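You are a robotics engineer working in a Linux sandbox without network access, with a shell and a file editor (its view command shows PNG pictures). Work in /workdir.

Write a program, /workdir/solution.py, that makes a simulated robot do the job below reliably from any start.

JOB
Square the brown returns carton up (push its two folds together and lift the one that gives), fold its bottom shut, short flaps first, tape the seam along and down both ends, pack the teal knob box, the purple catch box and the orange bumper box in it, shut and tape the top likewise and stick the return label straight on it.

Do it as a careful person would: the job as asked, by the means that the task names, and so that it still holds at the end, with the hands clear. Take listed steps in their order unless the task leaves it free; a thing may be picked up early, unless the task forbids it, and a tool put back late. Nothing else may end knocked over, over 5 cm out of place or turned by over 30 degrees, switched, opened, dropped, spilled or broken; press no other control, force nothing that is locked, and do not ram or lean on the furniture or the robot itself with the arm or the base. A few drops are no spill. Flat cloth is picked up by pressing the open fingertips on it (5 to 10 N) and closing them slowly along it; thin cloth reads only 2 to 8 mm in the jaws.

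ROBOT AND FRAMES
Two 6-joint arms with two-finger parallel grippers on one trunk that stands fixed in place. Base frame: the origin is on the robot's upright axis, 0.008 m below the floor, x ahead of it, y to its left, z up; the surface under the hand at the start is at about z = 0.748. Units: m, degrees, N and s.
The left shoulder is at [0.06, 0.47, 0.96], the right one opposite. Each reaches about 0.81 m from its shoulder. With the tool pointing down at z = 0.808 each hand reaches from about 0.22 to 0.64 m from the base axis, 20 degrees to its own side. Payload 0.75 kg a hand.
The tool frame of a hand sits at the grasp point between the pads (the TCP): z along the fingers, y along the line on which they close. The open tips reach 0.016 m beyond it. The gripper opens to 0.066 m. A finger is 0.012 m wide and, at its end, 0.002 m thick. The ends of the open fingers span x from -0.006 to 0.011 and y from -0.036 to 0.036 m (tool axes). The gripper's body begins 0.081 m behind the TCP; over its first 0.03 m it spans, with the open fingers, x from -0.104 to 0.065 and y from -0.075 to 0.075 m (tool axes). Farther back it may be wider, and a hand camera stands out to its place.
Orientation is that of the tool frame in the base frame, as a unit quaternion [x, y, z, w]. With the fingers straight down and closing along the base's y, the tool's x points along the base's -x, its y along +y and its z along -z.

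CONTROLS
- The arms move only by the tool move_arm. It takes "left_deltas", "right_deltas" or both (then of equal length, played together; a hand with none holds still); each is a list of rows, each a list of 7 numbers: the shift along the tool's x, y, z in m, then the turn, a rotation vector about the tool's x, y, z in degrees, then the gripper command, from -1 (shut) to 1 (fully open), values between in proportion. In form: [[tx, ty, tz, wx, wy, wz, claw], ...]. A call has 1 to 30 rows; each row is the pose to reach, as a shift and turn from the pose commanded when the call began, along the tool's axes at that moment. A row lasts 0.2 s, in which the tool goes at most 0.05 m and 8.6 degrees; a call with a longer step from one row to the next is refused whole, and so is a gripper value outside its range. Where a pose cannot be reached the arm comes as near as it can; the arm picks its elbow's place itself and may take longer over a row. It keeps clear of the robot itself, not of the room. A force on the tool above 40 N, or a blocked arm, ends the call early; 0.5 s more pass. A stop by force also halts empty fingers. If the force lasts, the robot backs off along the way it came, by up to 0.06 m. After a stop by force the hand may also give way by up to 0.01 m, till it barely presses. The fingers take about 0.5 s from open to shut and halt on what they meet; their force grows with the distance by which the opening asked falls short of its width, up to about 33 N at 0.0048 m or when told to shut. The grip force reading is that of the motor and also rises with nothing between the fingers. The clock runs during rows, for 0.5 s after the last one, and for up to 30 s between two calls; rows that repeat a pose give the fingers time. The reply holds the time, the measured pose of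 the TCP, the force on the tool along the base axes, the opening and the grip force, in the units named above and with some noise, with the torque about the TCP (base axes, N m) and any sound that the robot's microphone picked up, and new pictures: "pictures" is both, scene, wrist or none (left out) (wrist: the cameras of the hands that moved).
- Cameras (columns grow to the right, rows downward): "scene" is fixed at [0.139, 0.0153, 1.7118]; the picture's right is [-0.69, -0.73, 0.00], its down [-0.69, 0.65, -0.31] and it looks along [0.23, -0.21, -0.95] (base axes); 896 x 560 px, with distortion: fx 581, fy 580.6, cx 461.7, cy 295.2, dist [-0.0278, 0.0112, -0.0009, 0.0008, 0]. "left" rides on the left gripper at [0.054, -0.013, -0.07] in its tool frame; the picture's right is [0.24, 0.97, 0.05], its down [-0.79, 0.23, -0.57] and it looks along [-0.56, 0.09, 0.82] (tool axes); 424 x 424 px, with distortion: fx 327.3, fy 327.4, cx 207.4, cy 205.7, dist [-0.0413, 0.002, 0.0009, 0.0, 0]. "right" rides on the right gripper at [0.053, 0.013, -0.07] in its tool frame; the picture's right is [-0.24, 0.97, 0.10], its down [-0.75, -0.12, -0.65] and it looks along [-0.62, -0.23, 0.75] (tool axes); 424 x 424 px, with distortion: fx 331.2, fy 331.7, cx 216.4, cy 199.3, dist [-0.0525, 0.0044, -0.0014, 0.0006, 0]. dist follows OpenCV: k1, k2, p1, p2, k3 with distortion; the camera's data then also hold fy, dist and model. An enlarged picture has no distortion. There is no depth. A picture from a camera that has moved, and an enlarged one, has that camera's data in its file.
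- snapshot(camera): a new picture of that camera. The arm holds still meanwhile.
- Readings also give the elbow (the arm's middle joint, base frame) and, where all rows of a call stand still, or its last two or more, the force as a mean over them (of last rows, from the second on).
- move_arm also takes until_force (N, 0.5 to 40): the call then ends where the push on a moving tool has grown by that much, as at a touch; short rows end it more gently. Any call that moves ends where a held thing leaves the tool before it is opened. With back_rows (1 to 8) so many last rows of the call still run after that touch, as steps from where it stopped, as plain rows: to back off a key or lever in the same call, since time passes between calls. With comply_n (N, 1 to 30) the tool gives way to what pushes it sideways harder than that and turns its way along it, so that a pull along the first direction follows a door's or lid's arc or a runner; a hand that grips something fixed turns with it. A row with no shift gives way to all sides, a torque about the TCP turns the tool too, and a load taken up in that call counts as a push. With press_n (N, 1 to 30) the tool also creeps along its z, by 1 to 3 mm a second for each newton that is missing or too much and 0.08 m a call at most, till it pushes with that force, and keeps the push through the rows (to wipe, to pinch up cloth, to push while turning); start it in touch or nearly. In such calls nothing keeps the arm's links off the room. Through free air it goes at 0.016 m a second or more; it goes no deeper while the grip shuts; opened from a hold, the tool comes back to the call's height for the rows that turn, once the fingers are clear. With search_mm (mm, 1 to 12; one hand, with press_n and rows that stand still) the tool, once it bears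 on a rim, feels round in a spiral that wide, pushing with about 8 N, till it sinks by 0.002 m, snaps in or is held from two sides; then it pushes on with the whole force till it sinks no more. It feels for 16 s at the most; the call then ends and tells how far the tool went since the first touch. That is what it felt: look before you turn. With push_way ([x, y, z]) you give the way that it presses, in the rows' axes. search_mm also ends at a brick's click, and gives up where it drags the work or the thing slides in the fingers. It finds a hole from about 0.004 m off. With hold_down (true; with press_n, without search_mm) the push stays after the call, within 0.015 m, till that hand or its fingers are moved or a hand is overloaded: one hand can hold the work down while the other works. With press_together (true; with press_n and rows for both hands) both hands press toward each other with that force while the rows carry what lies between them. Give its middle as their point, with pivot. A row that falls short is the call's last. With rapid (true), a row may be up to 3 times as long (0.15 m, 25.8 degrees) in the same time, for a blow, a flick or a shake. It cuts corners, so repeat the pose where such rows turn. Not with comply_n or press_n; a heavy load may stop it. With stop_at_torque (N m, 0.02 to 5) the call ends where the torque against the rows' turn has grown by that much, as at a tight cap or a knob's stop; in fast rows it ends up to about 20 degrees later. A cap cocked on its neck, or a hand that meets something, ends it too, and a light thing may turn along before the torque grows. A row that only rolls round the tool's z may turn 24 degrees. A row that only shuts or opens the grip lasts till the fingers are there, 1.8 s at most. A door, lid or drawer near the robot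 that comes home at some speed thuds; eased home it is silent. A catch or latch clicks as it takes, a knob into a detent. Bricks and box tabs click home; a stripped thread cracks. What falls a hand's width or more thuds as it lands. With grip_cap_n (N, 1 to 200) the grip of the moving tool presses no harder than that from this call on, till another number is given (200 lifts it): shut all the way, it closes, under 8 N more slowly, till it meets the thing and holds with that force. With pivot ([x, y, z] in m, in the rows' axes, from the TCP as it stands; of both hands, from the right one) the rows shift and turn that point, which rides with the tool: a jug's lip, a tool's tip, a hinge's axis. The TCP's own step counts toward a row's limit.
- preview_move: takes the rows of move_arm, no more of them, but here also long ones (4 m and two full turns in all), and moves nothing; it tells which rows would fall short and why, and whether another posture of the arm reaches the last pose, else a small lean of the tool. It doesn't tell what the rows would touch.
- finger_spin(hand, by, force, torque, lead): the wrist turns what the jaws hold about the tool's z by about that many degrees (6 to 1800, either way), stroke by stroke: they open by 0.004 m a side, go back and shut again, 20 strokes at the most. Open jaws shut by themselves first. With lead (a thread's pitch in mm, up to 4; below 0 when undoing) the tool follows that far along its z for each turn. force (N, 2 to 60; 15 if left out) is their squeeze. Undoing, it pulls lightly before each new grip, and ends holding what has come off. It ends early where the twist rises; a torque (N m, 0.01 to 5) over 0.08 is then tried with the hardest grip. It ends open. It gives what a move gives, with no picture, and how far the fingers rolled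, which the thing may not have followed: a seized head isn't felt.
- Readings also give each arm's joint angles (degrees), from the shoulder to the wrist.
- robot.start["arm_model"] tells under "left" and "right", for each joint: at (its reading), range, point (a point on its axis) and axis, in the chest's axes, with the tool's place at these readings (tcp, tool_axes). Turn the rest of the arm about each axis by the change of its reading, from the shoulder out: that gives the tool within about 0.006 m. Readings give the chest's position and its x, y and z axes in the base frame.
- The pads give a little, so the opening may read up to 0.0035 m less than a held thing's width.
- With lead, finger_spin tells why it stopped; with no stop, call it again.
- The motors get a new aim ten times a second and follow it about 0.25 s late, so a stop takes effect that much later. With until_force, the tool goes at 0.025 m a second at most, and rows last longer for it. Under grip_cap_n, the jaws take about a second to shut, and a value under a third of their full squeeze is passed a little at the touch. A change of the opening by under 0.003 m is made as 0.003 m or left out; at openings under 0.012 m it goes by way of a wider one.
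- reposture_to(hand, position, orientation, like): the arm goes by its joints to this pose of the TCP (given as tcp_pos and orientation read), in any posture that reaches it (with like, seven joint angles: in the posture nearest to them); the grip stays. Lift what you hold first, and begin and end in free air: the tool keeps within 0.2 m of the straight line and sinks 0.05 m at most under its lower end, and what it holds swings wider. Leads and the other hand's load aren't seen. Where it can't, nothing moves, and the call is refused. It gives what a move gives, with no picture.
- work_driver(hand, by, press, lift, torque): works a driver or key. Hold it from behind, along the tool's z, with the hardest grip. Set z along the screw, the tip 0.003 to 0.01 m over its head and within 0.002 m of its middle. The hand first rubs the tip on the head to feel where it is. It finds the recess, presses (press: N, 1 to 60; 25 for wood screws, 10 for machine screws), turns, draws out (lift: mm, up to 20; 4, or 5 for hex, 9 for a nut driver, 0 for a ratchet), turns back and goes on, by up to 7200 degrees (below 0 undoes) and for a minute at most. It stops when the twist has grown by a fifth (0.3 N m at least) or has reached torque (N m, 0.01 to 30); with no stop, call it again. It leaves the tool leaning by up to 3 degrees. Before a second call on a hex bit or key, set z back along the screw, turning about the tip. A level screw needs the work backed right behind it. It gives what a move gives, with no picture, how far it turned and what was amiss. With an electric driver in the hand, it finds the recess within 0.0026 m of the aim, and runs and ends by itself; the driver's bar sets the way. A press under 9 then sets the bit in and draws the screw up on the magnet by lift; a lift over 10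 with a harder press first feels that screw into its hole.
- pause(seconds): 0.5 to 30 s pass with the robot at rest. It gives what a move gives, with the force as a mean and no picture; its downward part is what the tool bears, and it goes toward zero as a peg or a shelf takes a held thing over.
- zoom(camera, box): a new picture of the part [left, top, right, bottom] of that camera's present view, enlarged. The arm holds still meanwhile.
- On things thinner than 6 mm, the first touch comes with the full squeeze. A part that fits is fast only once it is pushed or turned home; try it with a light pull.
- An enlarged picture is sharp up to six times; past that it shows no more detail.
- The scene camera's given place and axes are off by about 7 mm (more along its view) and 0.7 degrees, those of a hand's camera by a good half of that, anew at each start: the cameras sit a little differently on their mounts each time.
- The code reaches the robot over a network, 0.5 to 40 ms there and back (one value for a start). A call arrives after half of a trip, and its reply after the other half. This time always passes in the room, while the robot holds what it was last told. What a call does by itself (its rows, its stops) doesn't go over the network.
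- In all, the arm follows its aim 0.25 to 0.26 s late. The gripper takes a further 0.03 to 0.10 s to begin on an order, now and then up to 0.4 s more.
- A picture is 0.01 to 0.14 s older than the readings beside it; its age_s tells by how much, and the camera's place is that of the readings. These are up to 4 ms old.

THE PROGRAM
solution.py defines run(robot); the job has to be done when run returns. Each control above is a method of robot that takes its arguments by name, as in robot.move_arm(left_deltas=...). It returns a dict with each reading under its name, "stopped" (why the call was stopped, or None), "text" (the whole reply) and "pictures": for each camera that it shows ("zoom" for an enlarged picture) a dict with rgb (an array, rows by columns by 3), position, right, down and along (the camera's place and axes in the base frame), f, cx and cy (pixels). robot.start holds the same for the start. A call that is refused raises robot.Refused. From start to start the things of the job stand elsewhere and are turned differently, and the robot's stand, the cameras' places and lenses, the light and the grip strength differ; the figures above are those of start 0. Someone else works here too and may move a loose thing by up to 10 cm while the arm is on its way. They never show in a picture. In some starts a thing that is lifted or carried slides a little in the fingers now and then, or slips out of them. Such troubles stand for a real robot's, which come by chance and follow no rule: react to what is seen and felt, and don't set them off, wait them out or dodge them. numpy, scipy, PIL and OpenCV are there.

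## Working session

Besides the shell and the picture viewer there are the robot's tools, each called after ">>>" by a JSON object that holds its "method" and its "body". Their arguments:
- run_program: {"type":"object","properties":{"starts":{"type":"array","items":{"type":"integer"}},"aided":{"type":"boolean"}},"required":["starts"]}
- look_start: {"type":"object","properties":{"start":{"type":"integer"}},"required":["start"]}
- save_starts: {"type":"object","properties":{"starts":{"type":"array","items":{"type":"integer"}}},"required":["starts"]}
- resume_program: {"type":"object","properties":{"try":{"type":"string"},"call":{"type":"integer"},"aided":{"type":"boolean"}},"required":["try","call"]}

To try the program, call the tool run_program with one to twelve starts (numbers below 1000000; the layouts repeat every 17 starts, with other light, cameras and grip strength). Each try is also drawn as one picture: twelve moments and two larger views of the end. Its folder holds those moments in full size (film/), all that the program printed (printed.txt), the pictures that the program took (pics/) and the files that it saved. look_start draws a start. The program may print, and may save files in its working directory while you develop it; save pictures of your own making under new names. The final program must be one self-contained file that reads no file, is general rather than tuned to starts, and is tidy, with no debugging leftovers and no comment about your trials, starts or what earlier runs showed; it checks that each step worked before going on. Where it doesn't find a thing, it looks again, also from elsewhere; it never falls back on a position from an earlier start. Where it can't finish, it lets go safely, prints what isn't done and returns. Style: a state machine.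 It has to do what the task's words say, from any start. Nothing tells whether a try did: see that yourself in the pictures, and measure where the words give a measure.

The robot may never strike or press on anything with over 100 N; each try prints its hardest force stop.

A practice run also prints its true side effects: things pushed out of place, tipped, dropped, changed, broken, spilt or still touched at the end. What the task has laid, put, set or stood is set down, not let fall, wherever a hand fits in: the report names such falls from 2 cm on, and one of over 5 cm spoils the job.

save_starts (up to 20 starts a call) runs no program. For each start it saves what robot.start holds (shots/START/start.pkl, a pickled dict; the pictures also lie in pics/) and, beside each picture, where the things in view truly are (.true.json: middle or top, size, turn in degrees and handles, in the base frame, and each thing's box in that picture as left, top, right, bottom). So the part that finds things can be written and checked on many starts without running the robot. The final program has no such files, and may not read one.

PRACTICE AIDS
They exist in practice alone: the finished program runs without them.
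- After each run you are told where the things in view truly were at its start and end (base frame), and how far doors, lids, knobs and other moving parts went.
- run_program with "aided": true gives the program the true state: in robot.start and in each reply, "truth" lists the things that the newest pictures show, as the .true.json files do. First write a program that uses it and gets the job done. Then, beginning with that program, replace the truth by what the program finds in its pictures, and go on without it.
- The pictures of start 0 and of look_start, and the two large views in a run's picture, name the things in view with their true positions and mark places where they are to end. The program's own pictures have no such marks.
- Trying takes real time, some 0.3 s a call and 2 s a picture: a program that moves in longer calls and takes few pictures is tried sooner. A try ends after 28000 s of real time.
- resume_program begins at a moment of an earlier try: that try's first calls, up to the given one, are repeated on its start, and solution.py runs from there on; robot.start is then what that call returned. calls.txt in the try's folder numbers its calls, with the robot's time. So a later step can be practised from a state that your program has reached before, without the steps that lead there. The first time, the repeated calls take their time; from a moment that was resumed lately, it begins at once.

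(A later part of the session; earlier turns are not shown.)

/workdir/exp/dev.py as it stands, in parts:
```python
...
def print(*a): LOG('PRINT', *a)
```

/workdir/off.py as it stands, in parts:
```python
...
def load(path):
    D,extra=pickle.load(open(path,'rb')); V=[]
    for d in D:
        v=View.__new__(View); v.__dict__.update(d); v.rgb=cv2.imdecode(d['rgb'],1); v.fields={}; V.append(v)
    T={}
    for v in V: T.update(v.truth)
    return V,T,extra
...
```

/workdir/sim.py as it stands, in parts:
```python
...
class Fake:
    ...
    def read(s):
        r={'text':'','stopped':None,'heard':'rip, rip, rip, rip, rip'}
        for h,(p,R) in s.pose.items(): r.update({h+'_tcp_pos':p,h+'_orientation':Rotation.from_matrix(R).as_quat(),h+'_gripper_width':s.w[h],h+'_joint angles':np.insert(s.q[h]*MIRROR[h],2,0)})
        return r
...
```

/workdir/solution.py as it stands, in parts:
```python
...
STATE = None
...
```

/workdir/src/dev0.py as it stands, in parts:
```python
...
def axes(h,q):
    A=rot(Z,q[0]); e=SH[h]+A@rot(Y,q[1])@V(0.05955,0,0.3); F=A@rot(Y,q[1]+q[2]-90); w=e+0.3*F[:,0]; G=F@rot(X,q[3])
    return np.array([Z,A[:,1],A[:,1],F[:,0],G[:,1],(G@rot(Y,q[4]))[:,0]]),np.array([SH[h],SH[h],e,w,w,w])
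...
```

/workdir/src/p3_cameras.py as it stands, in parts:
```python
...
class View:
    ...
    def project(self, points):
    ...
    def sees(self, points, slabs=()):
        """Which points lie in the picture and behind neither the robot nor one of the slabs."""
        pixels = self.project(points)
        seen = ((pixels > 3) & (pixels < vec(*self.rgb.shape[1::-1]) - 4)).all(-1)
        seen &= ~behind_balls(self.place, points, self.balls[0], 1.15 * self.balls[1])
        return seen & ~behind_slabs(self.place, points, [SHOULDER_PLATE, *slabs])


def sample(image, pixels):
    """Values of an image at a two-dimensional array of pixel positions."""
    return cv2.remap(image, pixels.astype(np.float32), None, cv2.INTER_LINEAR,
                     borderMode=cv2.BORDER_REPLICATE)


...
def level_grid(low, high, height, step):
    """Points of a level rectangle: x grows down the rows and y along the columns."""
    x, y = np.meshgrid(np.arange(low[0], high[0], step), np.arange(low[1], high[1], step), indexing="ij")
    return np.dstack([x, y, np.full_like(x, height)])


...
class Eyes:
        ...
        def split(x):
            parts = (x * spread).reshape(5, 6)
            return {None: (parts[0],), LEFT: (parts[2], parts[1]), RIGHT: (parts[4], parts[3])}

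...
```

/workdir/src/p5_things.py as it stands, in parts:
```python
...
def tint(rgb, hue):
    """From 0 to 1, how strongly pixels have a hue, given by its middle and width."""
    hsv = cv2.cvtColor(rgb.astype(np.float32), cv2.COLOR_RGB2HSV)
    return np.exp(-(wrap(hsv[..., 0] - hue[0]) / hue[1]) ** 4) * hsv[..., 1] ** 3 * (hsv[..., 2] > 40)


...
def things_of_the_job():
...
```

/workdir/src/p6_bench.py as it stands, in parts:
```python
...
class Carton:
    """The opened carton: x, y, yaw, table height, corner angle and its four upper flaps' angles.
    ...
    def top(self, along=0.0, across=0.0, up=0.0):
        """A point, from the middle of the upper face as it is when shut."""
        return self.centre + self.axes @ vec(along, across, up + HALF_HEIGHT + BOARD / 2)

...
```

```bash
cd /workdir && ./PP '092*' 4; ./PP '090*' 4;  W=170 ./F 247 40 130 | head -70
```

```text
092_209; r0.32 pitch59/45 [ 0 14 12]; P20 f19/19 LW3; P19 f12/21 LW8; P9 f8/13 LW18 t5; P2 f8/5 LW77
092_211; r0.38 pitch79/56 [-9 17 18]; P18 f26/18 LW2; P18 f23/20 LW6; P8 f9/8 LW30; P2 f10/4 LW83 t1
092_215; r0.33 pitch79/61 [-6 16 18]; P18 f25/19 LW2; P18 f23/17 LW6; P11 f11/12 LW14 t6; P4 f11/10 LW78
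092_220; r0.32 pitch70/60 [-6 18 17]; P19 f26/21 LW2; P18 f20/19 LW7; P6 f10/9 LW30; P5 f14/11 LW78 t1
092_234; r0.36 pitch59/61 [-9 19 17]; P19 f27/20 LW3; P19 f26/19 LW7; P7 f12/8 LW30; P5 f18/11 LW78
092_236; r0.27 pitch77/62 [-6 20 18]; P21 f27/24 LW2; P21 f18/23 LW2 t2; P7 f11/9 LW30; P5 f7/9 LW78
092_239; r0.38 pitch77/61 [-16  25  16]; P17 f34/18 LW2; P17 f21/19 LW6; P7 f10/9 LW31; P6 f16/13 LW78
092_241; r0.33 pitch77/63 [-9 21 22]; P19 f32/19 LW2; P19 f28/19 LW5; P9 f10/10 LW31; P7 f10/12 LW79
092_242; r0.34 pitch75/62 [-11  24  22]; P20 f35/21 LW2; P20 f32/19 LW7; P8 f13/9 LW31; P6 f6/13 LW78
092_246; r0.36 pitch79/62 [-8 14 14]; P18 f22/20 LW2; P-1 f19/7 LW2; P-0 f10/6 LW2
092_246; r0.36 pitch79/63 [-10  16  17]; P17 f25/20 LW2; P17 f24/16 LW7; P6 f14/8 LW31; P5 f5/13 LW78
092_247; r0.26 pitch77/65 [-10  29  22]; P17 f38/19 LW2; P17 f29/17 LW6; P13 f11/14 LW2 t11
092_247; r0.23 pitch77/64 [-9 24 21]; P17 f33/18 LW2; P16 f29/16 LW2 t2; P-1 f6/7 LW2; P-1 f10/7 LW2
090_209; r0.32 pitch58/45 [ 7  5 10]; P21 f13/20 LW3; P19 f12/21 LW8; P8 f8/12 LW18 t5; P2 f14/5 LW77
090_211; r0.38 pitch79/56 [-8 15 17]; P18 f24/19 LW2; P18 f24/20 LW6; P9 f10/9 LW30; P3 f9/3 LW82 t1
090_215; r0.32 pitch79/62 [-5 15 16]; P17 f22/21 LW2; P16 f19/17 LW6; P10 f10/11 LW11 t7; P3 f11/11 LW78 t1
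090_216; r0.32 pitch68/52 [-8 21 19]; P21 f30/24 LW2; P20 f26/21 LW7; P7 f11/8 LW31; P2 f11/4 LW80
090_220; r0.32 pitch70/60 [-7 16 15]; P18 f23/20 LW2; P18 f26/18 LW6; P11 f10/11 LW15 t6; P5 f14/11 LW78 t1
090_231; r0.37 pitch61/52 [ 9  5 12]; P16 f16/19 LW3; P15 f15/17 LW7; P9 f12/11 LW13 t6; P2 f8/9 LW78
090_234; r0.36 pitch59/61 [-11  21  17]; P19 f29/22 LW2; P19 f27/20 LW7; P7 f14/9 LW31; P5 f14/11 LW78 t1
090_236; r0.26 pitch76/63 [-1 11 16]; P6 f20/11 LW2 t2
090_236; r0.26 pitch77/62 [-7 21 17]; P22 f28/23 LW2; P21 f23/21 LW6; P7 f12/8 LW29; P5 f6/6 LW78
44 find flat carton (.320 -.149 -80 .746 1.000) .409 | [.319 -.143 .752] -79
45 == OPEN_UP
49 find flat carton (.299 -.153 -80 .746 1.000) .353 | [.298 -.149 .752] -80
51 T [-1,2,0] [0,-1,0] | LW=2 [.298 -.149 .752] y-80 t0
53 T [-1,4,0] [-4,4,-2] | LW=2 [.298 -.145 .752] y-80 t0
53   miss -.00194
55 T [0,2,-2] [-5,0,-3] | LW=2 [.298 -.145 .752] y-80 t0
57 T [1,4,-3] [1,0,1] | LW=2 [.298 -.145 .752] y-80 t0
59 T [1,4,0] [-4,4,-1] | LW=2 [.298 -.145 .752] y-80 t0
59   miss .000734
61 T [1,3,0] [-12,4,0] | LW=2 [.297 -.14 .752] y-81 t0
63 T [2,2,0] [-13,3,0] | LW=6 [.296 -.141 .752] y-81 t0
65 T [2,2,0] [-3,-2,-1] | LB=2 LW=2 [.298 -.139 .772] y-80 t11
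65 FAIL pop_open<open_up ('the carton has not opened')
66 T | LB=2 LW=2 [.298 -.139 .772] y-80 t11
66 == RECOVER
77 carton (.301 -.140 -81 .746 4 0 0 0 0) .35 | LW=2 [.3 -.135 .752] y-80 t0
77 find flat carton (.301 -.140 -81 .746 1.000) .396 | [.3 -.135 .752] -80
77 == MAKE_ROOM
77 drag (-.005 -.014)
81 find flat carton (.302 -.140 -81 .746 1.000) .36 | [.3 -.135 .752] -80
82 == OPEN_UP
86 find flat carton (.295 -.151 -81 .746 1.000) .352 | [.293 -.147 .752] -80
88 T [-4,2,-3] [-1,1,0] | LW=2 [.293 -.147 .752] y-80 t0
90 T [-4,3,0] [-4,4,-1] | LW=2 [.294 -.145 .752] y-81 t0
90   miss .000912
92 T [-2,1,-1] [-3,0,-1] | LW=2 [.294 -.145 .752] y-81 t0
94 T [-2,2,-3] [2,0,-1] | LW=2 [.294 -.145 .752] y-81 t0
96 T [-2,2,0] [-2,4,-1] | LW=2 [.294 -.144 .752] y-81 t0
96   miss .0001
98 T [-2,2,0] [-12,4,-1] | LW=2 [.293 -.139 .752] y-82 t0
100 T [-2,2,0] [-11,4,0] | LW=2 [.29 -.14 .755] y-83 t2
102 T [-1,-1,0] [-9,13,0] | LW=2 [.289 -.142 .752] y-84 t0
104 T [-1,-2,0] [-5,6,1] | LW=2 [.289 -.141 .752] y-84 t0
104 == SQUARE
107 T [7,3,-1] [-12,2,-10] | FB=-3 LB=2 LW=2 [.308 .015 .884] y-63 t46
108 t [7,3,-1] [-9,-2,-11]
110 T [7,3,0] [-8,-2,-9] | FB=-2 LB=2 LW=2 [.308 .015 .884] y-63 t47
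111 t [7,3,0] [-5,-1,-6]
112 t [7,3,0] [-4,0,-5]
114 T [7,3,0] [-5,2,-5] | FB=-2 LB=2 LW=2 [.308 .015 .884] y-63 t47
121 carton (.284 -.136 -86 .746 55 0 0 0 0) .0484 | LW=2 [.172 -.037 .846] y-71 t156
125 carton (.283 -.137 -86 .746 55 0 0 0 0) .0457 | LW=2 [.172 -.037 .846] y-71 t156
129 carton (.279 -.135 -80 .746 64 0 0 0 0) .0537 | LW=2 [.172 -.037 .846] y-71 t156
129 FAIL look<overfold<square ('the carton was not found')
130 T | LW=2 [.172 -.037 .846] y-71 t156
130 == RECOVER
```

```bash
cd /workdir && cat src/p5_things.py src/p4_fitting.py
```

```text
# ---------------------------------------------------------------- the things of the job
# A thing's parameters begin with x, y, yaw and the height of what it rests on.

BOARD = 0.0035
HALF_LENGTH, HALF_WIDTH, HALF_HEIGHT = 0.11, 0.075, 0.0507  # of the carton, between its creases
FLAP = 0.075
FOLD_HEIGHT = 0.0087  # of the flat carton's upper crease

LABEL_HALF, LABEL_HEIGHT = vec(0.057, 0.038, 0.0002), 0.075
FEEDER = Slab(vec(0.0295, 0, 0.0372), np.eye(3), vec(0.0545, 0.06, 0.0372))  # from under the label's middle
LEAFLET = Slab(turn(1, -62) @ vec(0.1485, 0, -0.001), turn(1, -62), vec(0.1485, 0.21, 0.001))  # from its foot

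# The tape gun's frame: x runs to its nose and z along its roller.
GUN_HALF_THICKNESS = 0.029
GUN_HANDLE = Slab(vec(-0.093, -0.017, 0), np.eye(3), vec(0.06, 0.011, 0.015))
GUN_ROLL, GUN_ROLLER = vec(0.036, 0.009, 0), vec(0.141, -0.051, 0)
ROLL_RADIUS, ROLLER_RADIUS = 0.054, 0.012


def pose_of(params):
    return params[[0, 1, 3]], turn(2, params[2])


def flat_shape():
    """The flat carton, from the middle of its lower long wall."""
    left, slit, right = -HALF_LENGTH, 2 * HALF_WIDTH - HALF_LENGTH, 2 * HALF_WIDTH + HALF_LENGTH
    low, high, edge = 2 * BOARD, FOLD_HEIGHT + BOARD, HALF_HEIGHT + FLAP
    lines = [((left, -HALF_HEIGHT, low), (left, HALF_HEIGHT, low), 10), ((right, -edge, high), (right, edge, high), 22)]
    for side in (-1, 1):
        lines += [((slit, side * edge, high), (right, side * edge, high), 18),
                  ((left, side * edge, BOARD), (slit, side * edge, BOARD), 10),
                  ((left, side * HALF_HEIGHT, BOARD), (left, side * edge, BOARD), 6),
                  ((slit, side * HALF_HEIGHT, high), (slit, side * edge, high), 10),
                  ((slit - BOARD, side * HALF_HEIGHT, high), (slit - BOARD, side * edge, high), 10)]
    body = Slab(vec(HALF_WIDTH, 0, 0), np.eye(3), vec(HALF_WIDTH + HALF_LENGTH, edge, BOARD))
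    return assemble([line_outline(vec(*a), vec(*b), n) for a, b, n in lines] + [solid(body)])


def feeder_shape():
    label = Slab(LABEL_HEIGHT * Z, np.eye(3), LABEL_HALF)
    return assemble([sheet_outline(label, (20, 14)), slab_outline(FEEDER, (8, 8, 5))])


def gun_shape():
    parts = [slab_outline(GUN_HANDLE, (16, 3, 4))]
    for side in (-Z, Z):
        parts += [ring_outline(GUN_ROLL + 0.024 * side, ROLL_RADIUS, 36),
                  ring_outline(GUN_ROLL + 0.0255 * side, 0.038, 28),
                  ring_outline(GUN_ROLLER + 0.026 * side, ROLLER_RADIUS, 16)]
    for centre, radius, half in ((GUN_ROLL, ROLL_RADIUS, 0.024), (GUN_ROLLER, ROLLER_RADIUS, 0.026)):
        parts += [solid(Slab(centre, turn(2, angle), vec(0.96 * radius, 0.255 * radius, half)))
                  for angle in range(0, 180, 30)]
    return assemble(parts)


GUN_SHAPE = gun_shape()


def rigid(shape):
    return lambda params: assemble([shape], *pose_of(params))


def scaled_box(size):
    """The model of a small box, whose fifth parameter scales its usual size."""
    return lambda params: assemble([slab_outline(Slab(size * params[4] / 2 * Z, np.eye(3), size * params[4] / 2),
                                                 (8, 5, 3))], *pose_of(params))


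def tint(rgb, hue):
    """From 0 to 1, how strongly pixels have a hue, given by its middle and width."""
    hsv = cv2.cvtColor(rgb.astype(np.float32), cv2.COLOR_RGB2HSV)
    return np.exp(-(wrap(hsv[..., 0] - hue[0]) / hue[1]) ** 4) * hsv[..., 1] ** 3 * (hsv[..., 2] > 40)


def colour_patches(rgb, hue, allowed):
    """Masks round the middles of the clearest box-sized patches of a hue."""
    colour = cv2.morphologyEx(tint(rgb, hue) * allowed, cv2.MORPH_CLOSE, np.ones((15, 15)))
    colour = cv2.GaussianBlur(colour, None, 8) - cv2.GaussianBlur(colour, None, 16)
    peaks = np.argsort(-colour * (colour == cv2.dilate(colour, np.ones((21, 21)))), axis=None)[:8]
    rows, columns = np.indices(colour.shape)
    return [np.hypot(rows - row, columns - column) < 7 for row, column in zip(*np.unravel_index(peaks, colour.shape))]


class Thing:
    """Something on the table: its model, where it was last seen and how it is found.

    `top` is the height of its plainest edges, `yaws` the ways it may be turned, `hue` its
    colour if it is told by that, `enough` how well the views must show it, `least_x` the least x
    at which it is looked for and `stray` how far from where it was last seen.
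    """

    def __init__(self, name, model, top, yaws, hue=None, enough=0.42, least_x=0.17, stray=0.25):
        self.name, self.model, self.top, self.yaws, self.hue = name, model, top, yaws, hue
        self.enough, self.least_x, self.stray = enough, least_x, stray
        self.params = None

    @property
    def pose(self):
        return pose_of(self.params)

    @property
    def outline(self):
        return self.model(self.params)

    @property
    def slabs(self):
        return self.outline.slabs

    def guesses(self, views, table, others):
        """Likely parameters, from sliding the outline over the whole table at each yaw."""
        plan = plan_view(views, table + self.top)
        field = cv2.resize(edge_field(plan, 1), None, fx=0.5, fy=0.5, interpolation=cv2.INTER_AREA)
        spots = level_grid(PLAN_LOW - 0.0015, (1, 1), table, 0.003)[:field.shape[0], :field.shape[1]]
        allowed, scale = spots[..., 0] > self.least_x, 1
        for slab in others:
            allowed &= distance_to(slab, spots) > 0.008
        if self.params is not None:
            allowed &= np.linalg.norm(spots - self.pose[0], axis=2) < self.stray
            scale = self.params[4]
        areas = colour_patches(plan.rgb[::2, ::2], self.hue, allowed) if self.hue else [allowed]
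        peaks = []
        for yaw in self.yaws:
            outline = self.model(vec(0, 0, yaw, 0, scale))
            level = (abs(outline.points[:, 2] - self.top) < 0.012) & (abs(outline.tangents[:, 2]) < 0.95)
            reach = math.ceil(abs(outline.points[level, :2]).max() / 0.003)
            down, across, _ = outline.tangents[level].T
            kernel = np.zeros((2 * reach + 1, 2 * reach + 1, 2), np.float32)
            rows, columns = (outline.points[level, :2] / 0.003 + reach).round().astype(int).T
            kernel[rows, columns] = np.c_[across ** 2 - down ** 2, 2 * across * down]
            scores = sum(cv2.filter2D(field[..., i], -1, kernel[..., i]) for i in (0, 1))
            for area in areas:
                best = np.unravel_index(np.where(area, scores, -np.inf).argmax(), scores.shape)
                peaks.append((scores[best], vec(*spots[best][:2], yaw, table, scale)))
        guesses = []
        for _, guess in sorted(peaks, key=lambda peak: -peak[0]):
            if all(np.linalg.norm((guess - other)[:3] / (0.015, 0.015, 8)) > 1 for other in guesses):
                guesses.append(guess)
        return guesses[:max(len(areas), 4)]

    def find(self, views, table, others):
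        """Updates the parameters from the views; tells how well they show the thing (0: not at all)."""
        fitter = Fitter(self.model, views, others)
        leeway = vec(0.01, 0.01, 4, 0, 0.05 if self.hue and self.params is None else 0)
        fit = None if self.params is None else fitter.refine(self.params, leeway)
        if fit is None or fitter.support(fit) < 1.4 * self.enough:
            other = max((fitter.locate([guess], leeway, 0.02) for guess in self.guesses(views, table, others)), key=fitter.support)
            if fit is None or fitter.support(other) > 1.15 * fitter.support(fit):
                fit = other
        LOG("find", self.name, fit, fitter.support(fit))
        if fitter.support(fit) < self.enough:
            return 0
        self.params = fit
        return fitter.support(fit)


FLAT = "flat carton"
GUN, LABEL, GUIDE = FIXTURES = ("tape gun", "return label", "leaflet")
TEAL, PURPLE, ORANGE = BOXES = ("teal knob box", "purple catch box", "orange bumper box")


def things_of_the_job():
    return {thing.name: thing for thing in (
        Thing(FLAT, rigid(flat_shape()), 0.008, np.arange(-135, -44, 1.2), enough=0.22, stray=0.14),
        Thing(GUN, rigid(assemble([GUN_SHAPE], GUN_HALF_THICKNESS * Z)), 0.052, range(-90, 91, 2), enough=0.26),
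        Thing(LABEL, rigid(feeder_shape()), LABEL_HEIGHT, range(-60, 61, 3), enough=0.35, stray=0.14),
        Thing(GUIDE, rigid(sheet_outline(LEAFLET, (12, 40))), 0.002, np.arange(-25, 26, 1.2), enough=0.24, least_x=0.45),
        Thing(TEAL, scaled_box(vec(0.09, 0.052, 0.036)), 0.036, range(0, 180, 5), (178, 24)),
        Thing(PURPLE, scaled_box(vec(0.1, 0.05, 0.034)), 0.034, range(0, 180, 5), (278, 36)),
        Thing(ORANGE, scaled_box(vec(0.08, 0.045, 0.03)), 0.03, range(0, 180, 5), (27, 18)))}


def table_height(points):
    """The height under which most features lie on the table, the flat carton or the label."""
    heights = np.arange(0.72, 0.765, 0.0005)
    counts = [np.exp(-((points[:, 2] - level - heights[:, None]) / 0.002) ** 2).sum(1)
              for level in (0, FOLD_HEIGHT + BOARD, LABEL_HEIGHT)]
    return heights[np.sqrt(counts).sum(0).argmax()]


def table_edge(views, table, slabs):
    """The x of the table's near edge ahead of the right arm: the farthest strong line across."""
    plan = plan_view(views, table)
    tone = cv2.GaussianBlur(np.log(plan.rgb.astype(np.float32) + 25), None, 1.5)
    shown = cv2.erode(plan.rgb.max(2), np.ones((15, 15)))
    contrasts = []
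    for slant in np.arange(-0.2, 0.2, 0.01):
        lines = level_grid((0.16, -0.5), (0.42, 0.3), table, 0.004)
        lines[..., 0] += slant * (lines[..., 1] + 0.15)
        bare = (sample(shown, plan.project(lines)) > 0) & np.all([distance_to(s, lines) > 0.02 for s in slabs], axis=0)
        step = sample(tone, plan.project(lines + 0.004 * X)) - sample(tone, plan.project(lines - 0.004 * X))
        contrasts.append((np.minimum(np.linalg.norm(step, axis=2), 0.6) * bare).sum(1) / (bare.sum(1) + 30))
    contrast = np.max(contrasts, axis=0)
    return 0.16 + 0.004 * np.flatnonzero(contrast >= 0.75 * contrast.max())[-1]


# ---------------------------------------------------------------- fitting outlines to pictures

# Points along a thing's edges, the edges' directions there, and the slabs that may hide them.
Outline = namedtuple("Outline", "points tangents slabs")


@functools.cache
def cube_edges(counts):
    rows = [(np.roll(((2 * i + 1) / count - 1, a, b), axis), np.roll(X, axis))
            for axis, count in enumerate(counts) for i in range(count) for a in (-1, 1) for b in (-1, 1)]
    return tuple(map(np.array, zip(*rows)))


def slab_outline(slab, counts):
    """A slab's edges, with `counts` points on each one that runs along its three axes."""
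    points, tangents = cube_edges(counts)
    return Outline(slab.centre + points * slab.half @ slab.axes.T, tangents @ slab.axes.T, [slab])


def line_outline(start, end, count):
    points = start + np.outer((np.arange(count) + 0.5) / count, end - start)
    return Outline(points, np.tile(unit(end - start), (count, 1)), [])


def sheet_outline(slab, counts):
    """The four edges of a thin slab's upper face."""
    corners = [slab.centre + slab.axes @ (slab.half * (a, b, 1)) for a, b in ((1, 1), (-1, 1), (-1, -1), (1, -1))]
    return assemble([line_outline(corners[i - 1], corners[i], counts[1 - i % 2]) for i in range(4)] + [solid(slab)])


def solid(slab):
    return Outline(np.zeros((0, 3)), np.zeros((0, 3)), [slab])


def ring_outline(centre, radius, count):
    spokes = turn(2, np.arange(count) * 360 / count)
    return Outline(centre + radius * spokes[..., 0], spokes[..., 1], [])


def placed(slab, origin, axes):
    return Slab(origin + axes @ slab.centre, axes @ slab.axes, slab.half)


def assemble(parts, origin=np.zeros(3), axes=np.eye(3)):
    """Joins outlines that are given in a thing's own frame and sets them in the base frame."""
    points, tangents, slabs = zip(*parts)
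    return Outline(origin + np.vstack(points) @ axes.T, np.vstack(tangents) @ axes.T,
                   [placed(slab, origin, axes) for slab in itertools.chain(*slabs)])


def edge_field(view, blur):
    """For each pixel, how clearly an edge runs through it, as a vector at twice its angle."""
    blur = round(blur)
    if blur and blur not in view.fields:
        view.fields[blur] = cv2.GaussianBlur(edge_field(view, 0), None, blur)
    elif blur not in view.fields:
        tone = cv2.GaussianBlur(np.log(view.rgb.astype(np.float32) + 25), None, 0.8)
        tone = tone @ np.float32([(0.33, 1.1, -0.8), (0.34, 0, 1.6), (0.33, -1.1, -0.8)])
        tone[..., 1:] = cv2.GaussianBlur(tone[..., 1:], None, 0.8)
        dx, dy = (cv2.Sobel(tone, -1, *order, scale=1 / 8) for order in ((1, 0), (0, 1)))
        xx, yy, xy = (cv2.GaussianBlur(v.sum(2), None, 0.5) for v in (dx * dx, dy * dy, dx * dy))
        around = cv2.dilate(xx + yy, np.ones((5, 5))) + 4 * np.quantile(xx + yy, 0.4) + 2e-4
        view.fields[0] = np.dstack([yy - xx, -2 * xy]) / around[..., None].astype(np.float32)
    return view.fields[blur]


def trace(view, outline, others):
    """The part of an outline that a view shows: which points, their pixels and their directions there."""
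    end_on = abs((unit(outline.points - view.place) * outline.tangents).sum(1)) > 0.95
    seen = view.sees(outline.points, [*outline.slabs, *others]) & ~end_on
    pixels = view.project(outline.points[seen])
    return seen, pixels, unit(view.project(outline.points[seen] + 0.001 * outline.tangents[seen]) - pixels + 1e-9)


def agreement(field, pixels, ways):
    """How well the edges at pixels (tries by points) run along the points' directions."""
    values = cv2.remap(field, pixels.astype(np.float32), None, cv2.INTER_LINEAR)
    return values[..., 0] * (ways[:, 0] ** 2 - ways[:, 1] ** 2) + values[..., 1] * 2 * ways[:, 0] * ways[:, 1]


def pixels_per_metre(view, outline):
    return view.focal[0] / np.linalg.norm(outline.points.mean(0) - view.place)


class Fitter:
    """Fits a model, which turns parameters (x, y, yaw and more) into an outline, to some views."""

    def __init__(self, model, views, others=()):
        self.model, self.views, self.others = model, views, others

    def traces(self, outline):
        traces = [(view, *trace(view, outline, self.others)) for view in self.views]
        return [t for t in traces if t[1].sum() > 3]

    def support(self, params):
        """The mean agreement of the visible edge points, lowered where few are visible."""
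        outline = self.model(params)
        scores = [agreement(edge_field(view, 0), pixels[None], ways)[0]
                  for view, _, pixels, ways in self.traces(outline)]
        return sum(map(np.sum, scores)) / (sum(map(len, scores)) + 0.05 * len(outline.points))

    def doubt(self, params):
        """How much more support another fit may get by chance."""
        return 0.6 / math.sqrt(1 + sum(seen.sum() for _, seen, _, _ in self.traces(self.model(params))))

    def search(self, variants, shifts=np.zeros((1, 3)), blur=0.003, count=1):
        """The best few among variants of the parameters, each tried at all the level shifts."""
        scores = np.zeros((len(variants), len(shifts)))
        for score, params in zip(scores, variants):
            outline = self.model(params)
            for view, seen, _, ways in self.traces(outline):
                scale = pixels_per_metre(view, outline)
                thin = slice(None, None, 1 + len(ways) * len(shifts) // 100000)
                pixels = view.project(outline.points[seen][thin] + shifts[:, None])
                score += agreement(edge_field(view, blur * scale), pixels, ways[thin]).mean(1) * len(ways) * scale ** 0.5
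        best = []
        for flat in np.argsort(-scores, axis=None)[:3000]:
            variant, shift = divmod(flat, len(shifts))
            params = np.r_[variants[variant][:2] + shifts[shift, :2], variants[variant][2:]]
            if all(np.linalg.norm((params - other)[:3] / (0.015, 0.015, 10)) > 1 for other in best):
                best.append(params)
                if len(best) == count:
                    break
        return best

    def refine(self, params, leeway, reaches=(0.004, 0.003, 0.002, 0.0015, 0.001, 0.001)):
        """Draws the outline onto the nearest edges; `leeway` is how far each parameter may be off."""
        free = np.diag(leeway)[leeway > 0]
        change = np.zeros(len(free))
        for reach in reaches:
            outline = self.model(params + change @ free)
            nudged = np.array([self.model(params + change @ free + 0.01 * step).points for step in free])
            stiffness, pull = np.eye(len(free)), -change
            for view, seen, pixels, ways in self.traces(outline):
                normals = ways[:, ::-1] * (-1, 1)
                width = max(reach * pixels_per_metre(view, outline), 1.2)
                offsets = np.linspace(-2.5, 2.5, 31)[:, None]
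                profile = agreement(edge_field(view, 0), pixels + width * offsets[..., None] * normals, ways)
                weights = np.maximum(profile, 0) ** 3 * np.exp(-offsets ** 2 / 2)
                total = weights.sum(0) + 1e-6
                clarity = weights.max(0) / (weights.max(0) + 0.05) / 3
                rates = ((view.project(nudged[:, seen]) - pixels) * normals).sum(2) / (0.01 * width)
                stiffness += rates * clarity @ rates.T
                pull = pull + rates * clarity @ (1.4 * (weights * offsets).sum(0) / total)
            change += np.linalg.solve(stiffness, pull)
        return params + change @ free

    def locate(self, guesses, leeway, radius, turns=(0,), step=0.004, count=1):
        """The best fit within a radius of some guesses, tried at the given changes of yaw."""
        span = math.ceil(radius / step) * step
        shifts = level_grid((-span, -span), (span + 1e-6,) * 2, 0, step).reshape(-1, 3)
        variants = [guess + by * np.eye(len(guess))[2] for guess in guesses for by in turns]
        return max((self.refine(start, leeway) for start in self.search(variants, shifts, 0.4 * step, count)),
                   key=self.support)
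```

```bash
cd /workdir && cat src/p3_cameras.py; cat sim.py | head -60; cat DRY
```

```text
# ---------------------------------------------------------------- cameras

PLAN_LOW, PLAN_HIGH = vec(0.12, -0.8), vec(0.85, 0.45)  # corners of the area that is searched


class View:
    """A picture with its camera's pose, and the balls of the arms that may hide things in it."""

    def __init__(self, picture, hand=None, read_joints=None, claws=None):
        self.rgb = np.ascontiguousarray(picture["rgb"], np.uint8)
        self.focal = vec(picture["f"], picture.get("fy", picture["f"]))
        self.middle = vec(picture["cx"], picture["cy"])
        self.distortion = vec(*picture.get("dist", [0] * 5))
        left, _, right = np.linalg.svd(np.column_stack([picture[k] for k in ("right", "down", "along")]))
        self.stated = self.place, self.axes = vec(*picture["position"]), left @ right
        self.hand, self.read_joints, self.claws = hand, read_joints, claws
        self.balls = np.zeros((0, 3)), np.zeros(0)
        self.fields = {}

    def corrected(self, mount, offset=None):
        """The camera's true pose, given the errors of its mount and of its arm's joints."""
        place, axes = self.stated
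        if self.hand is None:
            return place + mount[:3], to_matrix(mount[3:]) @ axes
        q = self.read_joints[self.hand]
        tips, hand_axes = forward(self.hand, np.array([q, q + offset]))
        return (tips[1] + hand_axes[1] @ ((place - tips[0]) @ hand_axes[0] + mount[:3]),
                hand_axes[1] @ to_matrix(mount[3:]) @ hand_axes[0].T @ axes)

    def project(self, points):
        local = (points - self.place) @ self.axes
        xy = np.clip(local[..., :2] / np.maximum(local[..., 2:], 1e-3), -1.3, 1.3)
        square = (xy ** 2).sum(-1, keepdims=True)
        k1, k2, p1, p2, _ = self.distortion
        skew = vec(p2, p1)
        bent = xy * (1 + k1 * square + k2 * square ** 2 + 2 * (xy @ skew)[..., None]) + square * skew
        return bent * self.focal + self.middle

    def sees(self, points, slabs=()):
        """Which points lie in the picture and behind neither the robot nor one of the slabs."""
        pixels = self.project(points)
        seen = ((pixels > 3) & (pixels < vec(*self.rgb.shape[1::-1]) - 4)).all(-1)
        seen &= ~behind_balls(self.place, points, self.balls[0], 1.15 * self.balls[1])
        return seen & ~behind_slabs(self.place, points, [SHOULDER_PLATE, *slabs])


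def sample(image, pixels):
    """Values of an image at a two-dimensional array of pixel positions."""
    return cv2.remap(image, pixels.astype(np.float32), None, cv2.INTER_LINEAR,
                     borderMode=cv2.BORDER_REPLICATE)


def behind_balls(eye, points, centres, radii):
    rays, centres = points - eye, centres - eye
    lengths = np.linalg.norm(rays, axis=-1, keepdims=True)
    along = rays / lengths @ centres.T
    nearest = np.clip(along, 0, lengths)
    squares = (centres ** 2).sum(1)
    return ((squares - 2 * along * nearest + nearest ** 2 < radii ** 2) & (squares > 1.5 * radii ** 2)).any(-1)


def behind_slabs(eye, points, slabs):
    rays = unit(eye - points)
    hidden = np.zeros(points.shape[:-1], bool)
    for slab in slabs:
        start, way = (points - slab.centre) @ slab.axes, rays @ slab.axes + 1e-12
        ends = (np.multiply.outer((-1, 1), np.ones_like(way)) * (slab.half - 1e-4) - start) / way
        hidden |= ends.max(0).min(-1) > np.maximum(ends.min(0).max(-1), 0)
    return hidden


def level_grid(low, high, height, step):
    """Points of a level rectangle: x grows down the rows and y along the columns."""
    x, y = np.meshgrid(np.arange(low[0], high[0], step), np.arange(low[1], high[1], step), indexing="ij")
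    return np.dstack([x, y, np.full_like(x, height)])


def plan_view(views, height):
    """The table from far above, blended from the views; what lies at `height` comes out sharp."""
    step, far = 0.006, 100.0
    grid = level_grid(PLAN_LOW, PLAN_HIGH, height, step)
    total, weights = 0, 1e-3
    for view in views:
        rays = view.place - grid
        detail = view.focal[0] * rays[..., 2] / (rays ** 2).sum(2)
        inside = cv2.blur(cv2.erode(view.sees(grid).astype(np.float32), np.ones((7, 7))), (7, 7))
        pixels, weight = (cv2.resize(coarse, None, fx=4, fy=4) for coarse in (view.project(grid), inside * detail))
        total, weights = total + sample(view.rgb, pixels) * weight[..., None], weights + weight[..., None]
    return View(dict(rgb=total / weights, f=4 * far / step, cx=1.5, cy=1.5, position=(*PLAN_LOW, height + far),
                     right=Y, down=X, along=-Z))


def track_features(views):
    """Features seen in three views or more: for each sighting its track, its view and its ray."""
    low, step, height = vec(0.15, -0.75, 0), 0.001, 0.76
    grid = level_grid(low, (0.95, 0.6), height, step)
    sift, matcher = cv2.SIFT_create(2500, contrastThreshold=0.008), cv2.BFMatcher()
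    found = []
    for view in views:
        flat = sample(cv2.cvtColor(view.rgb, cv2.COLOR_RGB2GRAY), view.project(grid))
        mask = cv2.resize(view.sees(grid[4::8, 4::8]).astype(np.uint8), flat.shape[::-1])
        keys, looks = sift.detectAndCompute(flat, cv2.erode(mask, np.ones((9, 9))))
        spots = np.array([(k.pt[1] * step, k.pt[0] * step, height) for k in keys]).reshape(-1, 3) + low
        local = (spots - view.place) @ view.axes
        found.append((spots, local / local[:, 2:], looks, vec(*(k.angle for k in keys))))
    first = np.cumsum([0] + [len(f[0]) for f in found])
    links = [np.zeros((0, 2), int)]
    for i, j in itertools.combinations(range(len(views)), 2):
        (spots_i, rays_i, looks_i, turns_i), (spots_j, rays_j, looks_j, turns_j) = found[i], found[j]
        if min(len(spots_i), len(spots_j)) < 12 or views[i].hand is views[j].hand is None:
            continue
        a, b = np.array([(m.queryIdx, m.trainIdx) for m, rival in matcher.knnMatch(looks_i, looks_j, k=2)
                         if m.distance < 0.75 * rival.distance], int).reshape(-1, 2).T
        near = (np.linalg.norm(spots_i[a] - spots_j[b], axis=1) < 0.18) & (abs(wrap(turns_i[a] - turns_j[b])) < 20)
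        if near.sum() < 10:
            continue
        a, b = a[near], b[near]
        agree = cv2.findEssentialMat(rays_i[a, :2], rays_j[b, :2], np.eye(3), cv2.RANSAC, 0.999, 0.003)[1]
        if agree is not None and agree.sum() >= 9:
            links.append(np.c_[first[i] + a, first[j] + b][agree[:, 0] > 0])
    links = np.vstack(links)
    track = connected_components(coo_matrix((np.ones(len(links)), links.T), (first[-1],) * 2))[1]
    source = np.repeat(np.arange(len(views)), np.diff(first))
    sightings = np.bincount(track)
    distinct = np.bincount(np.unique(np.c_[track, source], axis=0)[:, 0])
    keep = ((sightings >= 3) & (sightings == distinct))[track]
    return (np.unique(track[keep], return_inverse=True)[1], source[keep],
            unit(np.vstack([f[1] for f in found])[keep]))


class Eyes:
    """Takes pictures and knows the errors of the cameras' stated poses."""

    def __init__(self, mover):
        self.mover = mover
        self.mount = np.zeros(6)
        self.overview = self.view(mover.robot.start["pictures"]["scene"])

    def view(self, picture, hand=None):
        joints = {h: self.mover.read_joints(h) for h in HANDS}
        claws = {h: claw_for(self.mover.opening(h)) for h in HANDS}
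        return self.correct(View(picture, hand, joints, claws))

    def correct(self, view):
        arms = self.mover.arms
        errors = (arms[view.hand].mount, arms[view.hand].offset) if view.hand else (self.mount,)
        view.place, view.axes = view.corrected(*errors)
        balls = [arm_balls(h, view.read_joints[h] + arms[h].offset, view.claws[h], arms[h].cargo.balls) for h in HANDS]
        view.balls = tuple(map(np.concatenate, zip(*balls)))
        return view

    def wrist(self, hand):
        return self.view(self.mover.robot.snapshot(camera=hand)["pictures"][hand], hand)

    def scene(self, centre, radius):
        """The scene camera's enlarged view of a ball of space."""
        whole = self.overview
        size = vec(*whole.rgb.shape[1::-1]) - 1
        half = whole.focal * radius / np.linalg.norm(centre - whole.place)
        middle = np.clip(whole.project(centre), 20, size - 20)
        box = [int(v) for v in np.clip([middle - half, middle + half], 0, size).ravel()]
        return self.view(self.mover.robot.zoom(camera="scene", box=box)["pictures"]["zoom"])

    def calibrate(self, views):
        """Fits the joint and camera errors under which all views agree; returns the features' places."""
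        track, source, rays = track_features(views)
        if len(track) < 150:
            raise Setback("the pictures share too few features")
        spread = np.r_[[0.006] * 3, [0.5] * 3, ([1, 1, 1, 2, 2, 3] + [0.004] * 3 + [0.3] * 3) * 2]
        sharpness = vec(*(500 if view.hand else 1500 for view in views))[source]
        gather = coo_matrix((np.ones(len(track)), (track, np.arange(len(track))))).tocsr()

        def split(x):
            parts = (x * spread).reshape(5, 6)
            return {None: (parts[0],), LEFT: (parts[2], parts[1]), RIGHT: (parts[4], parts[3])}

        def intersect(x, weights):
            places, axes = map(np.array, zip(*(view.corrected(*split(x)[view.hand]) for view in views)))
            ways = np.einsum("nij,nj->ni", axes[source], rays)
            across = np.eye(3) - ways[:, :, None] * ways[:, None, :]
            pull = across * weights[:, None, None] ** 2
            points = np.linalg.solve((gather @ pull.reshape(-1, 9)).reshape(-1, 3, 3) + 1e-6 * np.eye(3),
                                     (gather @ np.einsum("nij,nj->ni", pull, places[source]))[..., None])[..., 0]
            seen = points[track] - places[source]
            depths = np.maximum((seen * ways).sum(1), 0.1)
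            return points, depths, np.einsum("nij,nj->ni", across, seen) * (sharpness / depths)[:, None]

        x, trust, weights = np.zeros(len(spread)), np.ones(len(track)), np.full(len(track), 1000.0)
        for tolerance in (60, 30, 15, 8, 4, 2, 1.5, 1, 1, 1):
            for _ in range(3):
                points, depths, misses = intersect(x, weights)
                trust = 1 / np.sqrt(1 + (misses ** 2).sum(1) / tolerance ** 2)
                weights = trust * sharpness / depths
            x = least_squares(lambda x: np.r_[(intersect(x, weights)[2] * trust[:, None]).ravel(), x],
                              x, max_nfev=3, x_scale=10.0).x
        fits = trust > 0.6
        for hand in (None, *HANDS):
            useful = sum(fits[source == i].sum() >= 12 for i, view in enumerate(views) if view.hand == hand)
            if useful < (4 if hand else 1):
                raise Setback(f"the {hand or 'scene'} camera could not be calibrated")
        self.mount, = split(x)[None]
        for hand, arm in self.mover.arms.items():
            arm.q = arm.q + split(x)[hand][1] - arm.offset
            arm.mount, arm.offset = split(x)[hand]
        for view in (self.overview, *views):
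            self.correct(view)
        LOG("calib", np.bincount(source, fits).astype(int), np.median(np.linalg.norm(misses, axis=1)), self.mount, [a.offset for a in self.mover.arms.values()])
        return points[np.bincount(track, fits) >= 3]


# offline kinematic stand-in: sim.bench(k) gives a Bench for layout k whose looks change nothing
exec(open('/workdir/off.py').read())
def DUMP(*a,**k): pass
def TRACE(*a,**k): pass
def SAVE(*a): pass
class Fake:
    Refused=type('Refused',(Exception,),{})
    def __init__(s):
        s.q={h:vec(-20*MIRROR[h][0],-35,125,0,80,0) for h in HANDS}; s.pose={h:forward(h,s.q[h]) for h in HANDS}; s.pose={h:(p-0.016*R[:,2],R) for h,(p,R) in s.pose.items()}; s.w={h:0.066 for h in HANDS}; s.t=0; s.warn=[]; s.mover=None; s.q3=180
        s.start=dict(s.read(),pictures=pickle.load(open('/workdir/shots/0/start.pkl','rb'))['pictures'])
    def read(s):
        r={'text':'','stopped':None,'heard':'rip, rip, rip, rip, rip'}
        for h,(p,R) in s.pose.items(): r.update({h+'_tcp_pos':p,h+'_orientation':Rotation.from_matrix(R).as_quat(),h+'_gripper_width':s.w[h],h+'_joint angles':np.insert(s.q[h]*MIRROR[h],2,0)})
        return r
    def reposture_to(s,**k): return s.read()
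    def pause(s,seconds): s.t+=seconds; return s.read()
    def move_arm(s,**k):
        for h in HANDS:
            p0,R0=s.pose[h]
            for row in k.get(h+'_deltas',[]):
                n=len(k[h+'_deltas']); p,R=p0+R0@row[:3],R0@to_matrix(row[3:6]); pp,RR=s.pose[h]
                if np.linalg.norm(p-pp)>0.05 or angle_between(R,RR)>8.6: s.warn.append(f'ROW {h} {np.linalg.norm(p-pp):.3f} {angle_between(R,RR):.1f}')
                s.pose[h]=p,R; s.w[h]=0.033*(row[6]+1); q=s.q[h]=nearest(inverse(h,p+0.016*R[:,2],R),s.q[h]); s.warn+=['LIMIT']*int(abs(q[3:]).max()>175.3 and 'LIMIT' not in s.warn); s.q3=min(s.q3,q[2])
        s.t+=0.5+0.2*n; g=s.mover.clearance(LEFT,s.mover.arms[LEFT].q,ignore=s.mover.obstacles)
        if g<0.005: s.warn.append(f'ARMS {g:.3f}')
        return s.read()
EDGE={0:.2,1:.28,2:.22,3:.19,4:.196,5:.252,6:.184,7:.308,9:.19,10:.328,12:.256,15:.224}
def bench(k):
    L=pickle.load(open(f'/workdir/cache/lay{k}.pkl','rb')); r=Fake(); m=r.mover=Mover(r)
    for h in HANDS: m.anchor(h)
    b=Bench(m); g=globals(); g['table_height']=lambda P:L[FLAT][3]; g['table_edge']=lambda *a:L.get('edge') or EDGE[k]
    def find(t,*a):
        if t.params is None: t.params=L[t.name]
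        return True
    Mover.holding=lambda *a:True; Thing.find=find; Carton.sighted=lambda c,*a,**k:(c,1); Mover.error=lambda *a:NOUGHT
    Eyes.wrist=Eyes.scene=Eyes.calibrate=lambda *a:None
    b.survey(0); return b
LAYS=[k for k in range(17) if os.path.exists(f'/workdir/cache/lay{k}.pkl')]
def why(m,h,path,ignore=()):
    q=m.arms[h].postures(path); C,r=m.arms[h].balls(q,max(w.claw for w in path))
    G={n:min(((distance_to(s,C)-r).min(),np.unravel_index((distance_to(s,C)-r).argmin(),C.shape[:2])) for s in S) for n,S in m.obstacles.items() if n not in ignore}; n=min(G,key=G.get)
    M=np.minimum(q-JOINT_LOW,JOINT_HIGH-q); i,j=np.unravel_index(M.argmin(),M.shape)
    return f"{h[0]}: q3 {q[:,2].min():.0f} q{j+1}={q[i,j]:.0f}@{i} {n[:5]} {G[n][0]*1000:.0f}@{G[n][1][0]}b{G[n][1][1]}"+(' WIND' if abs(np.diff(q,axis=0)).max(initial=0)>120 else '')
Mover.closing_in=lambda m:0
def plot(b,extra=(),title=''):
    im=np.full((330,600,3),255,np.uint8); px=lambda p:np.c_[(0.45-np.array(p)[...,1])*500,(0.8-np.array(p)[...,0])*500].astype(np.int32)
    def poly(s,c):
        P=s.centre+np.array(list(itertools.product((-1,1),repeat=3)))*s.half@s.axes.T; cv2.polylines(im,[cv2.convexHull(px(P))],True,c,1,cv2.LINE_AA)
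    for n,S in b.mover.obstacles.items():
        for s in S: poly(s,{TEAL:(160,160,0),PURPLE:(200,0,160),ORANGE:(0,130,255),'unknown':(200,200,200),GUN:(0,0,200)}.get(n,(0,0,0)))
    for s in extra: poly(s,(0,180,0))
    cv2.polylines(im,[px(b.own_area[:,0])],True,(255,120,120),1); cv2.polylines(im,[px([(b.edge,-1),(b.edge,1)])],False,(0,80,120),1); cv2.putText(im,title,(5,20),0,0.6,(0,0,0)); return im
def state(path):
    import io
    class U(pickle.Unpickler):
        def persistent_load(s,k):
            if k[0]=='robot': return None
            if k[0]=='g': return globals()[k[1]]
            if k[0]=='img': return np.zeros(k[1],np.uint8)
            t=things_of_the_job()[k[1]]; t.params=k[2]; return t
#!/bin/bash
cd /workdir; ./dry.sh "$@" | grep -v "^    \(shift\|spot\|pinch\|drag\)" | tr -s ' \n' ' ' | sed 's/LAYOUT/\n/g; s/robot s//g'; echo
```

```bash
cd /workdir && cat off.py && cat > exp/t_incarton.py <<'E'
exec(open('/workdir/off.py').read())
ims=[]
for d in sorted(glob.glob('runs/092*')+glob.glob('runs/090*')):
    L=[(int(l[1:].split()[0]),l.split()[-1]) for l in open(d+'/log.txt') if '==== STATE' in l]
    n=[b[0] for a,b in zip(L,L[1:]) if a[1]=='PACK' and b[1]=='FOLD_SHORT']
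    if not n: continue
    f=[f for f in sorted(glob.glob(d+'/look_*_carton.pkl')) if int(f.split('_')[-2])>n[0]][0]
    V,ex=load(f); c=Carton(ex['posture'],ex['thing'])
    floor = c.top(up=-0.05) + level_grid((-0.1, -0.07), (0.1, 0.07), 0, 0.005) @ c.axes.T
    o=[]
    for v in V:
        s=v.sees(floor,c.slabs)
        o.append(f"{v.hand} {s.mean():.2f} "+' '.join(f"{np.quantile(t[s],0.93):.2f}/{np.quantile(t[s],0.4):.2f}" for t in (tint(sample(v.rgb,v.project(floor)),things_of_the_job()[b].hue) for b in BOXES)) if s.any() else '-')
        if v.hand: ims.append(cv2.resize(v.rgb,(240,240)))
    print(d[5:],*o,sep=' | ')
ims=ims[:12]
cv2.imwrite('v/a.jpg',np.vstack([np.hstack(ims[i:i+6]) for i in (0,6)])[...,::-1])
E
python3 - < exp/t_incarton.py
```

```text
import glob,pickle,types,os,sys,time
for _f in sorted(glob.glob('/workdir/src/p[0-9]*.py')): exec(compile(open(_f).read(),_f,'exec'))
np.set_printoptions(precision=3,suppress=True,linewidth=200)
def LOG(*a): pass
def load(path):
    D,extra=pickle.load(open(path,'rb')); V=[]
    for d in D:
        v=View.__new__(View); v.__dict__.update(d); v.rgb=cv2.imdecode(d['rgb'],1); v.fields={}; V.append(v)
    T={}
    for v in V: T.update(v.truth)
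    return V,T,extra
def fake(V):
    m=Mover(types.SimpleNamespace(start=None))
    for a in m.arms.values(): a.q=np.zeros(6)
    e=Eyes.__new__(Eyes); e.mover=m; e.mount=np.zeros(6); e.overview=V[-1]; return m,e
def true_table(T):
    o=[T[k]['centre'][2]-d for k,d in(('c',.00175),('c back wall',.0108),('return label',.0751)) if k in T]+[T[k]['foot_top_z'][0] for k in T if 'box' in k]
    return np.mean(o)
def draw(v,outs,size=450,pad=20,others=()):
    P=np.vstack([trace(v,o,others)[1] for o in outs]+[np.zeros((0,2))])
    if len(P)<3: return np.zeros((size,size,3),np.uint8)
    c=(P.min(0)+P.max(0))/2; k=size/(np.ptp(P,axis=0).max()+2*pad); M=np.array([[k,0,size/2-k*c[0]],[0,k,size/2-k*c[1]]]); im=cv2.warpAffine(v.rgb[...,::-1],M,(size,size),flags=cv2.INTER_CUBIC)
    for p in P: cv2.circle(im,tuple(np.round((M@[*p,1])*4).astype(int)),5,(255,60,0),-1,cv2.LINE_AA,2)
    return im
def sheet(ims,cols,name='/workdir/v/a.jpg'):
    ims=ims+[ims[0]*0]*(-len(ims)%cols); cv2.imwrite(name,np.vstack([np.hstack(ims[i:i+cols]) for i in range(0,len(ims),cols)]))
def best_views(V,o,n): return sorted(V,key=lambda v:-v.sees(o.points).mean()**2*pixels_per_metre(v,o))[:n]
def SPOT(*a): passTraceback (most recent call last):
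  File "<stdin>", line 8, in <module>
ValueError: too many values to unpack (expected 2)
```

```bash
cd /workdir && sed -i 's/V,ex=load(f)/V,T,ex=load(f)/' exp/t_incarton.py && python3 - < exp/t_incarton.py
```

```text
090_start209 | None 0.89 0.00/0.00 0.00/0.00 0.48/0.00 | right 0.11 0.00/0.00 0.15/0.00 0.23/0.00
090_start215 | None 0.13 0.00/0.00 0.00/0.00 0.36/0.00 | right 0.15 0.00/0.00 0.00/0.00 0.41/0.01
090_start216 | None 0.77 0.00/0.00 0.00/0.00 0.54/0.00 | right 0.11 0.00/0.00 0.27/0.00 0.34/0.00
090_start231 | None 0.72 0.00/0.00 0.00/0.00 0.35/0.00 | right 0.17 0.00/0.00 0.29/0.00 0.33/0.00
090_start234 | None 0.73 0.00/0.00 0.00/0.00 0.56/0.00 | right 0.10 0.00/0.00 0.00/0.00 0.47/0.00
092_start209 | None 0.89 0.00/0.00 0.00/0.00 0.43/0.00 | right 0.12 0.22/0.00 0.00/0.00 0.24/0.00
092_start211 | None 0.76 0.00/0.00 0.00/0.00 0.57/0.00 | right 0.18 0.19/0.00 0.00/0.00 0.43/0.00
092_start215 | None 0.20 0.00/0.00 0.00/0.00 0.43/0.00 | right 0.20 0.00/0.00 0.00/0.00 0.46/0.00
092_start220 | None 0.81 0.00/0.00 0.00/0.00 0.30/0.00 | right 0.12 0.25/0.00 0.00/0.00 0.41/0.00
092_start234 | None 0.76 0.00/0.00 0.00/0.00 0.59/0.00 | right 0.12 0.22/0.00 0.00/0.00 0.46/0.00
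092_start239 | None 0.85 0.00/0.00 0.00/0.00 0.53/0.00 | right 0.14 0.04/0.00 0.00/0.00 0.36/0.00
092_start241 | None 0.76 0.00/0.00 0.00/0.00 0.28/0.00 | right 0.29 0.00/0.00 0.00/0.00 0.41/0.00
092_start242 | None 0.83 0.00/0.00 0.00/0.00 0.47/0.00 | right 0.18 0.12/0.00 0.00/0.00 0.23/0.00
092_start246 | None 0.84 0.00/0.00 0.00/0.00 0.40/0.00 | right 0.13 0.40/0.00 0.00/0.00 0.53/0.00
```

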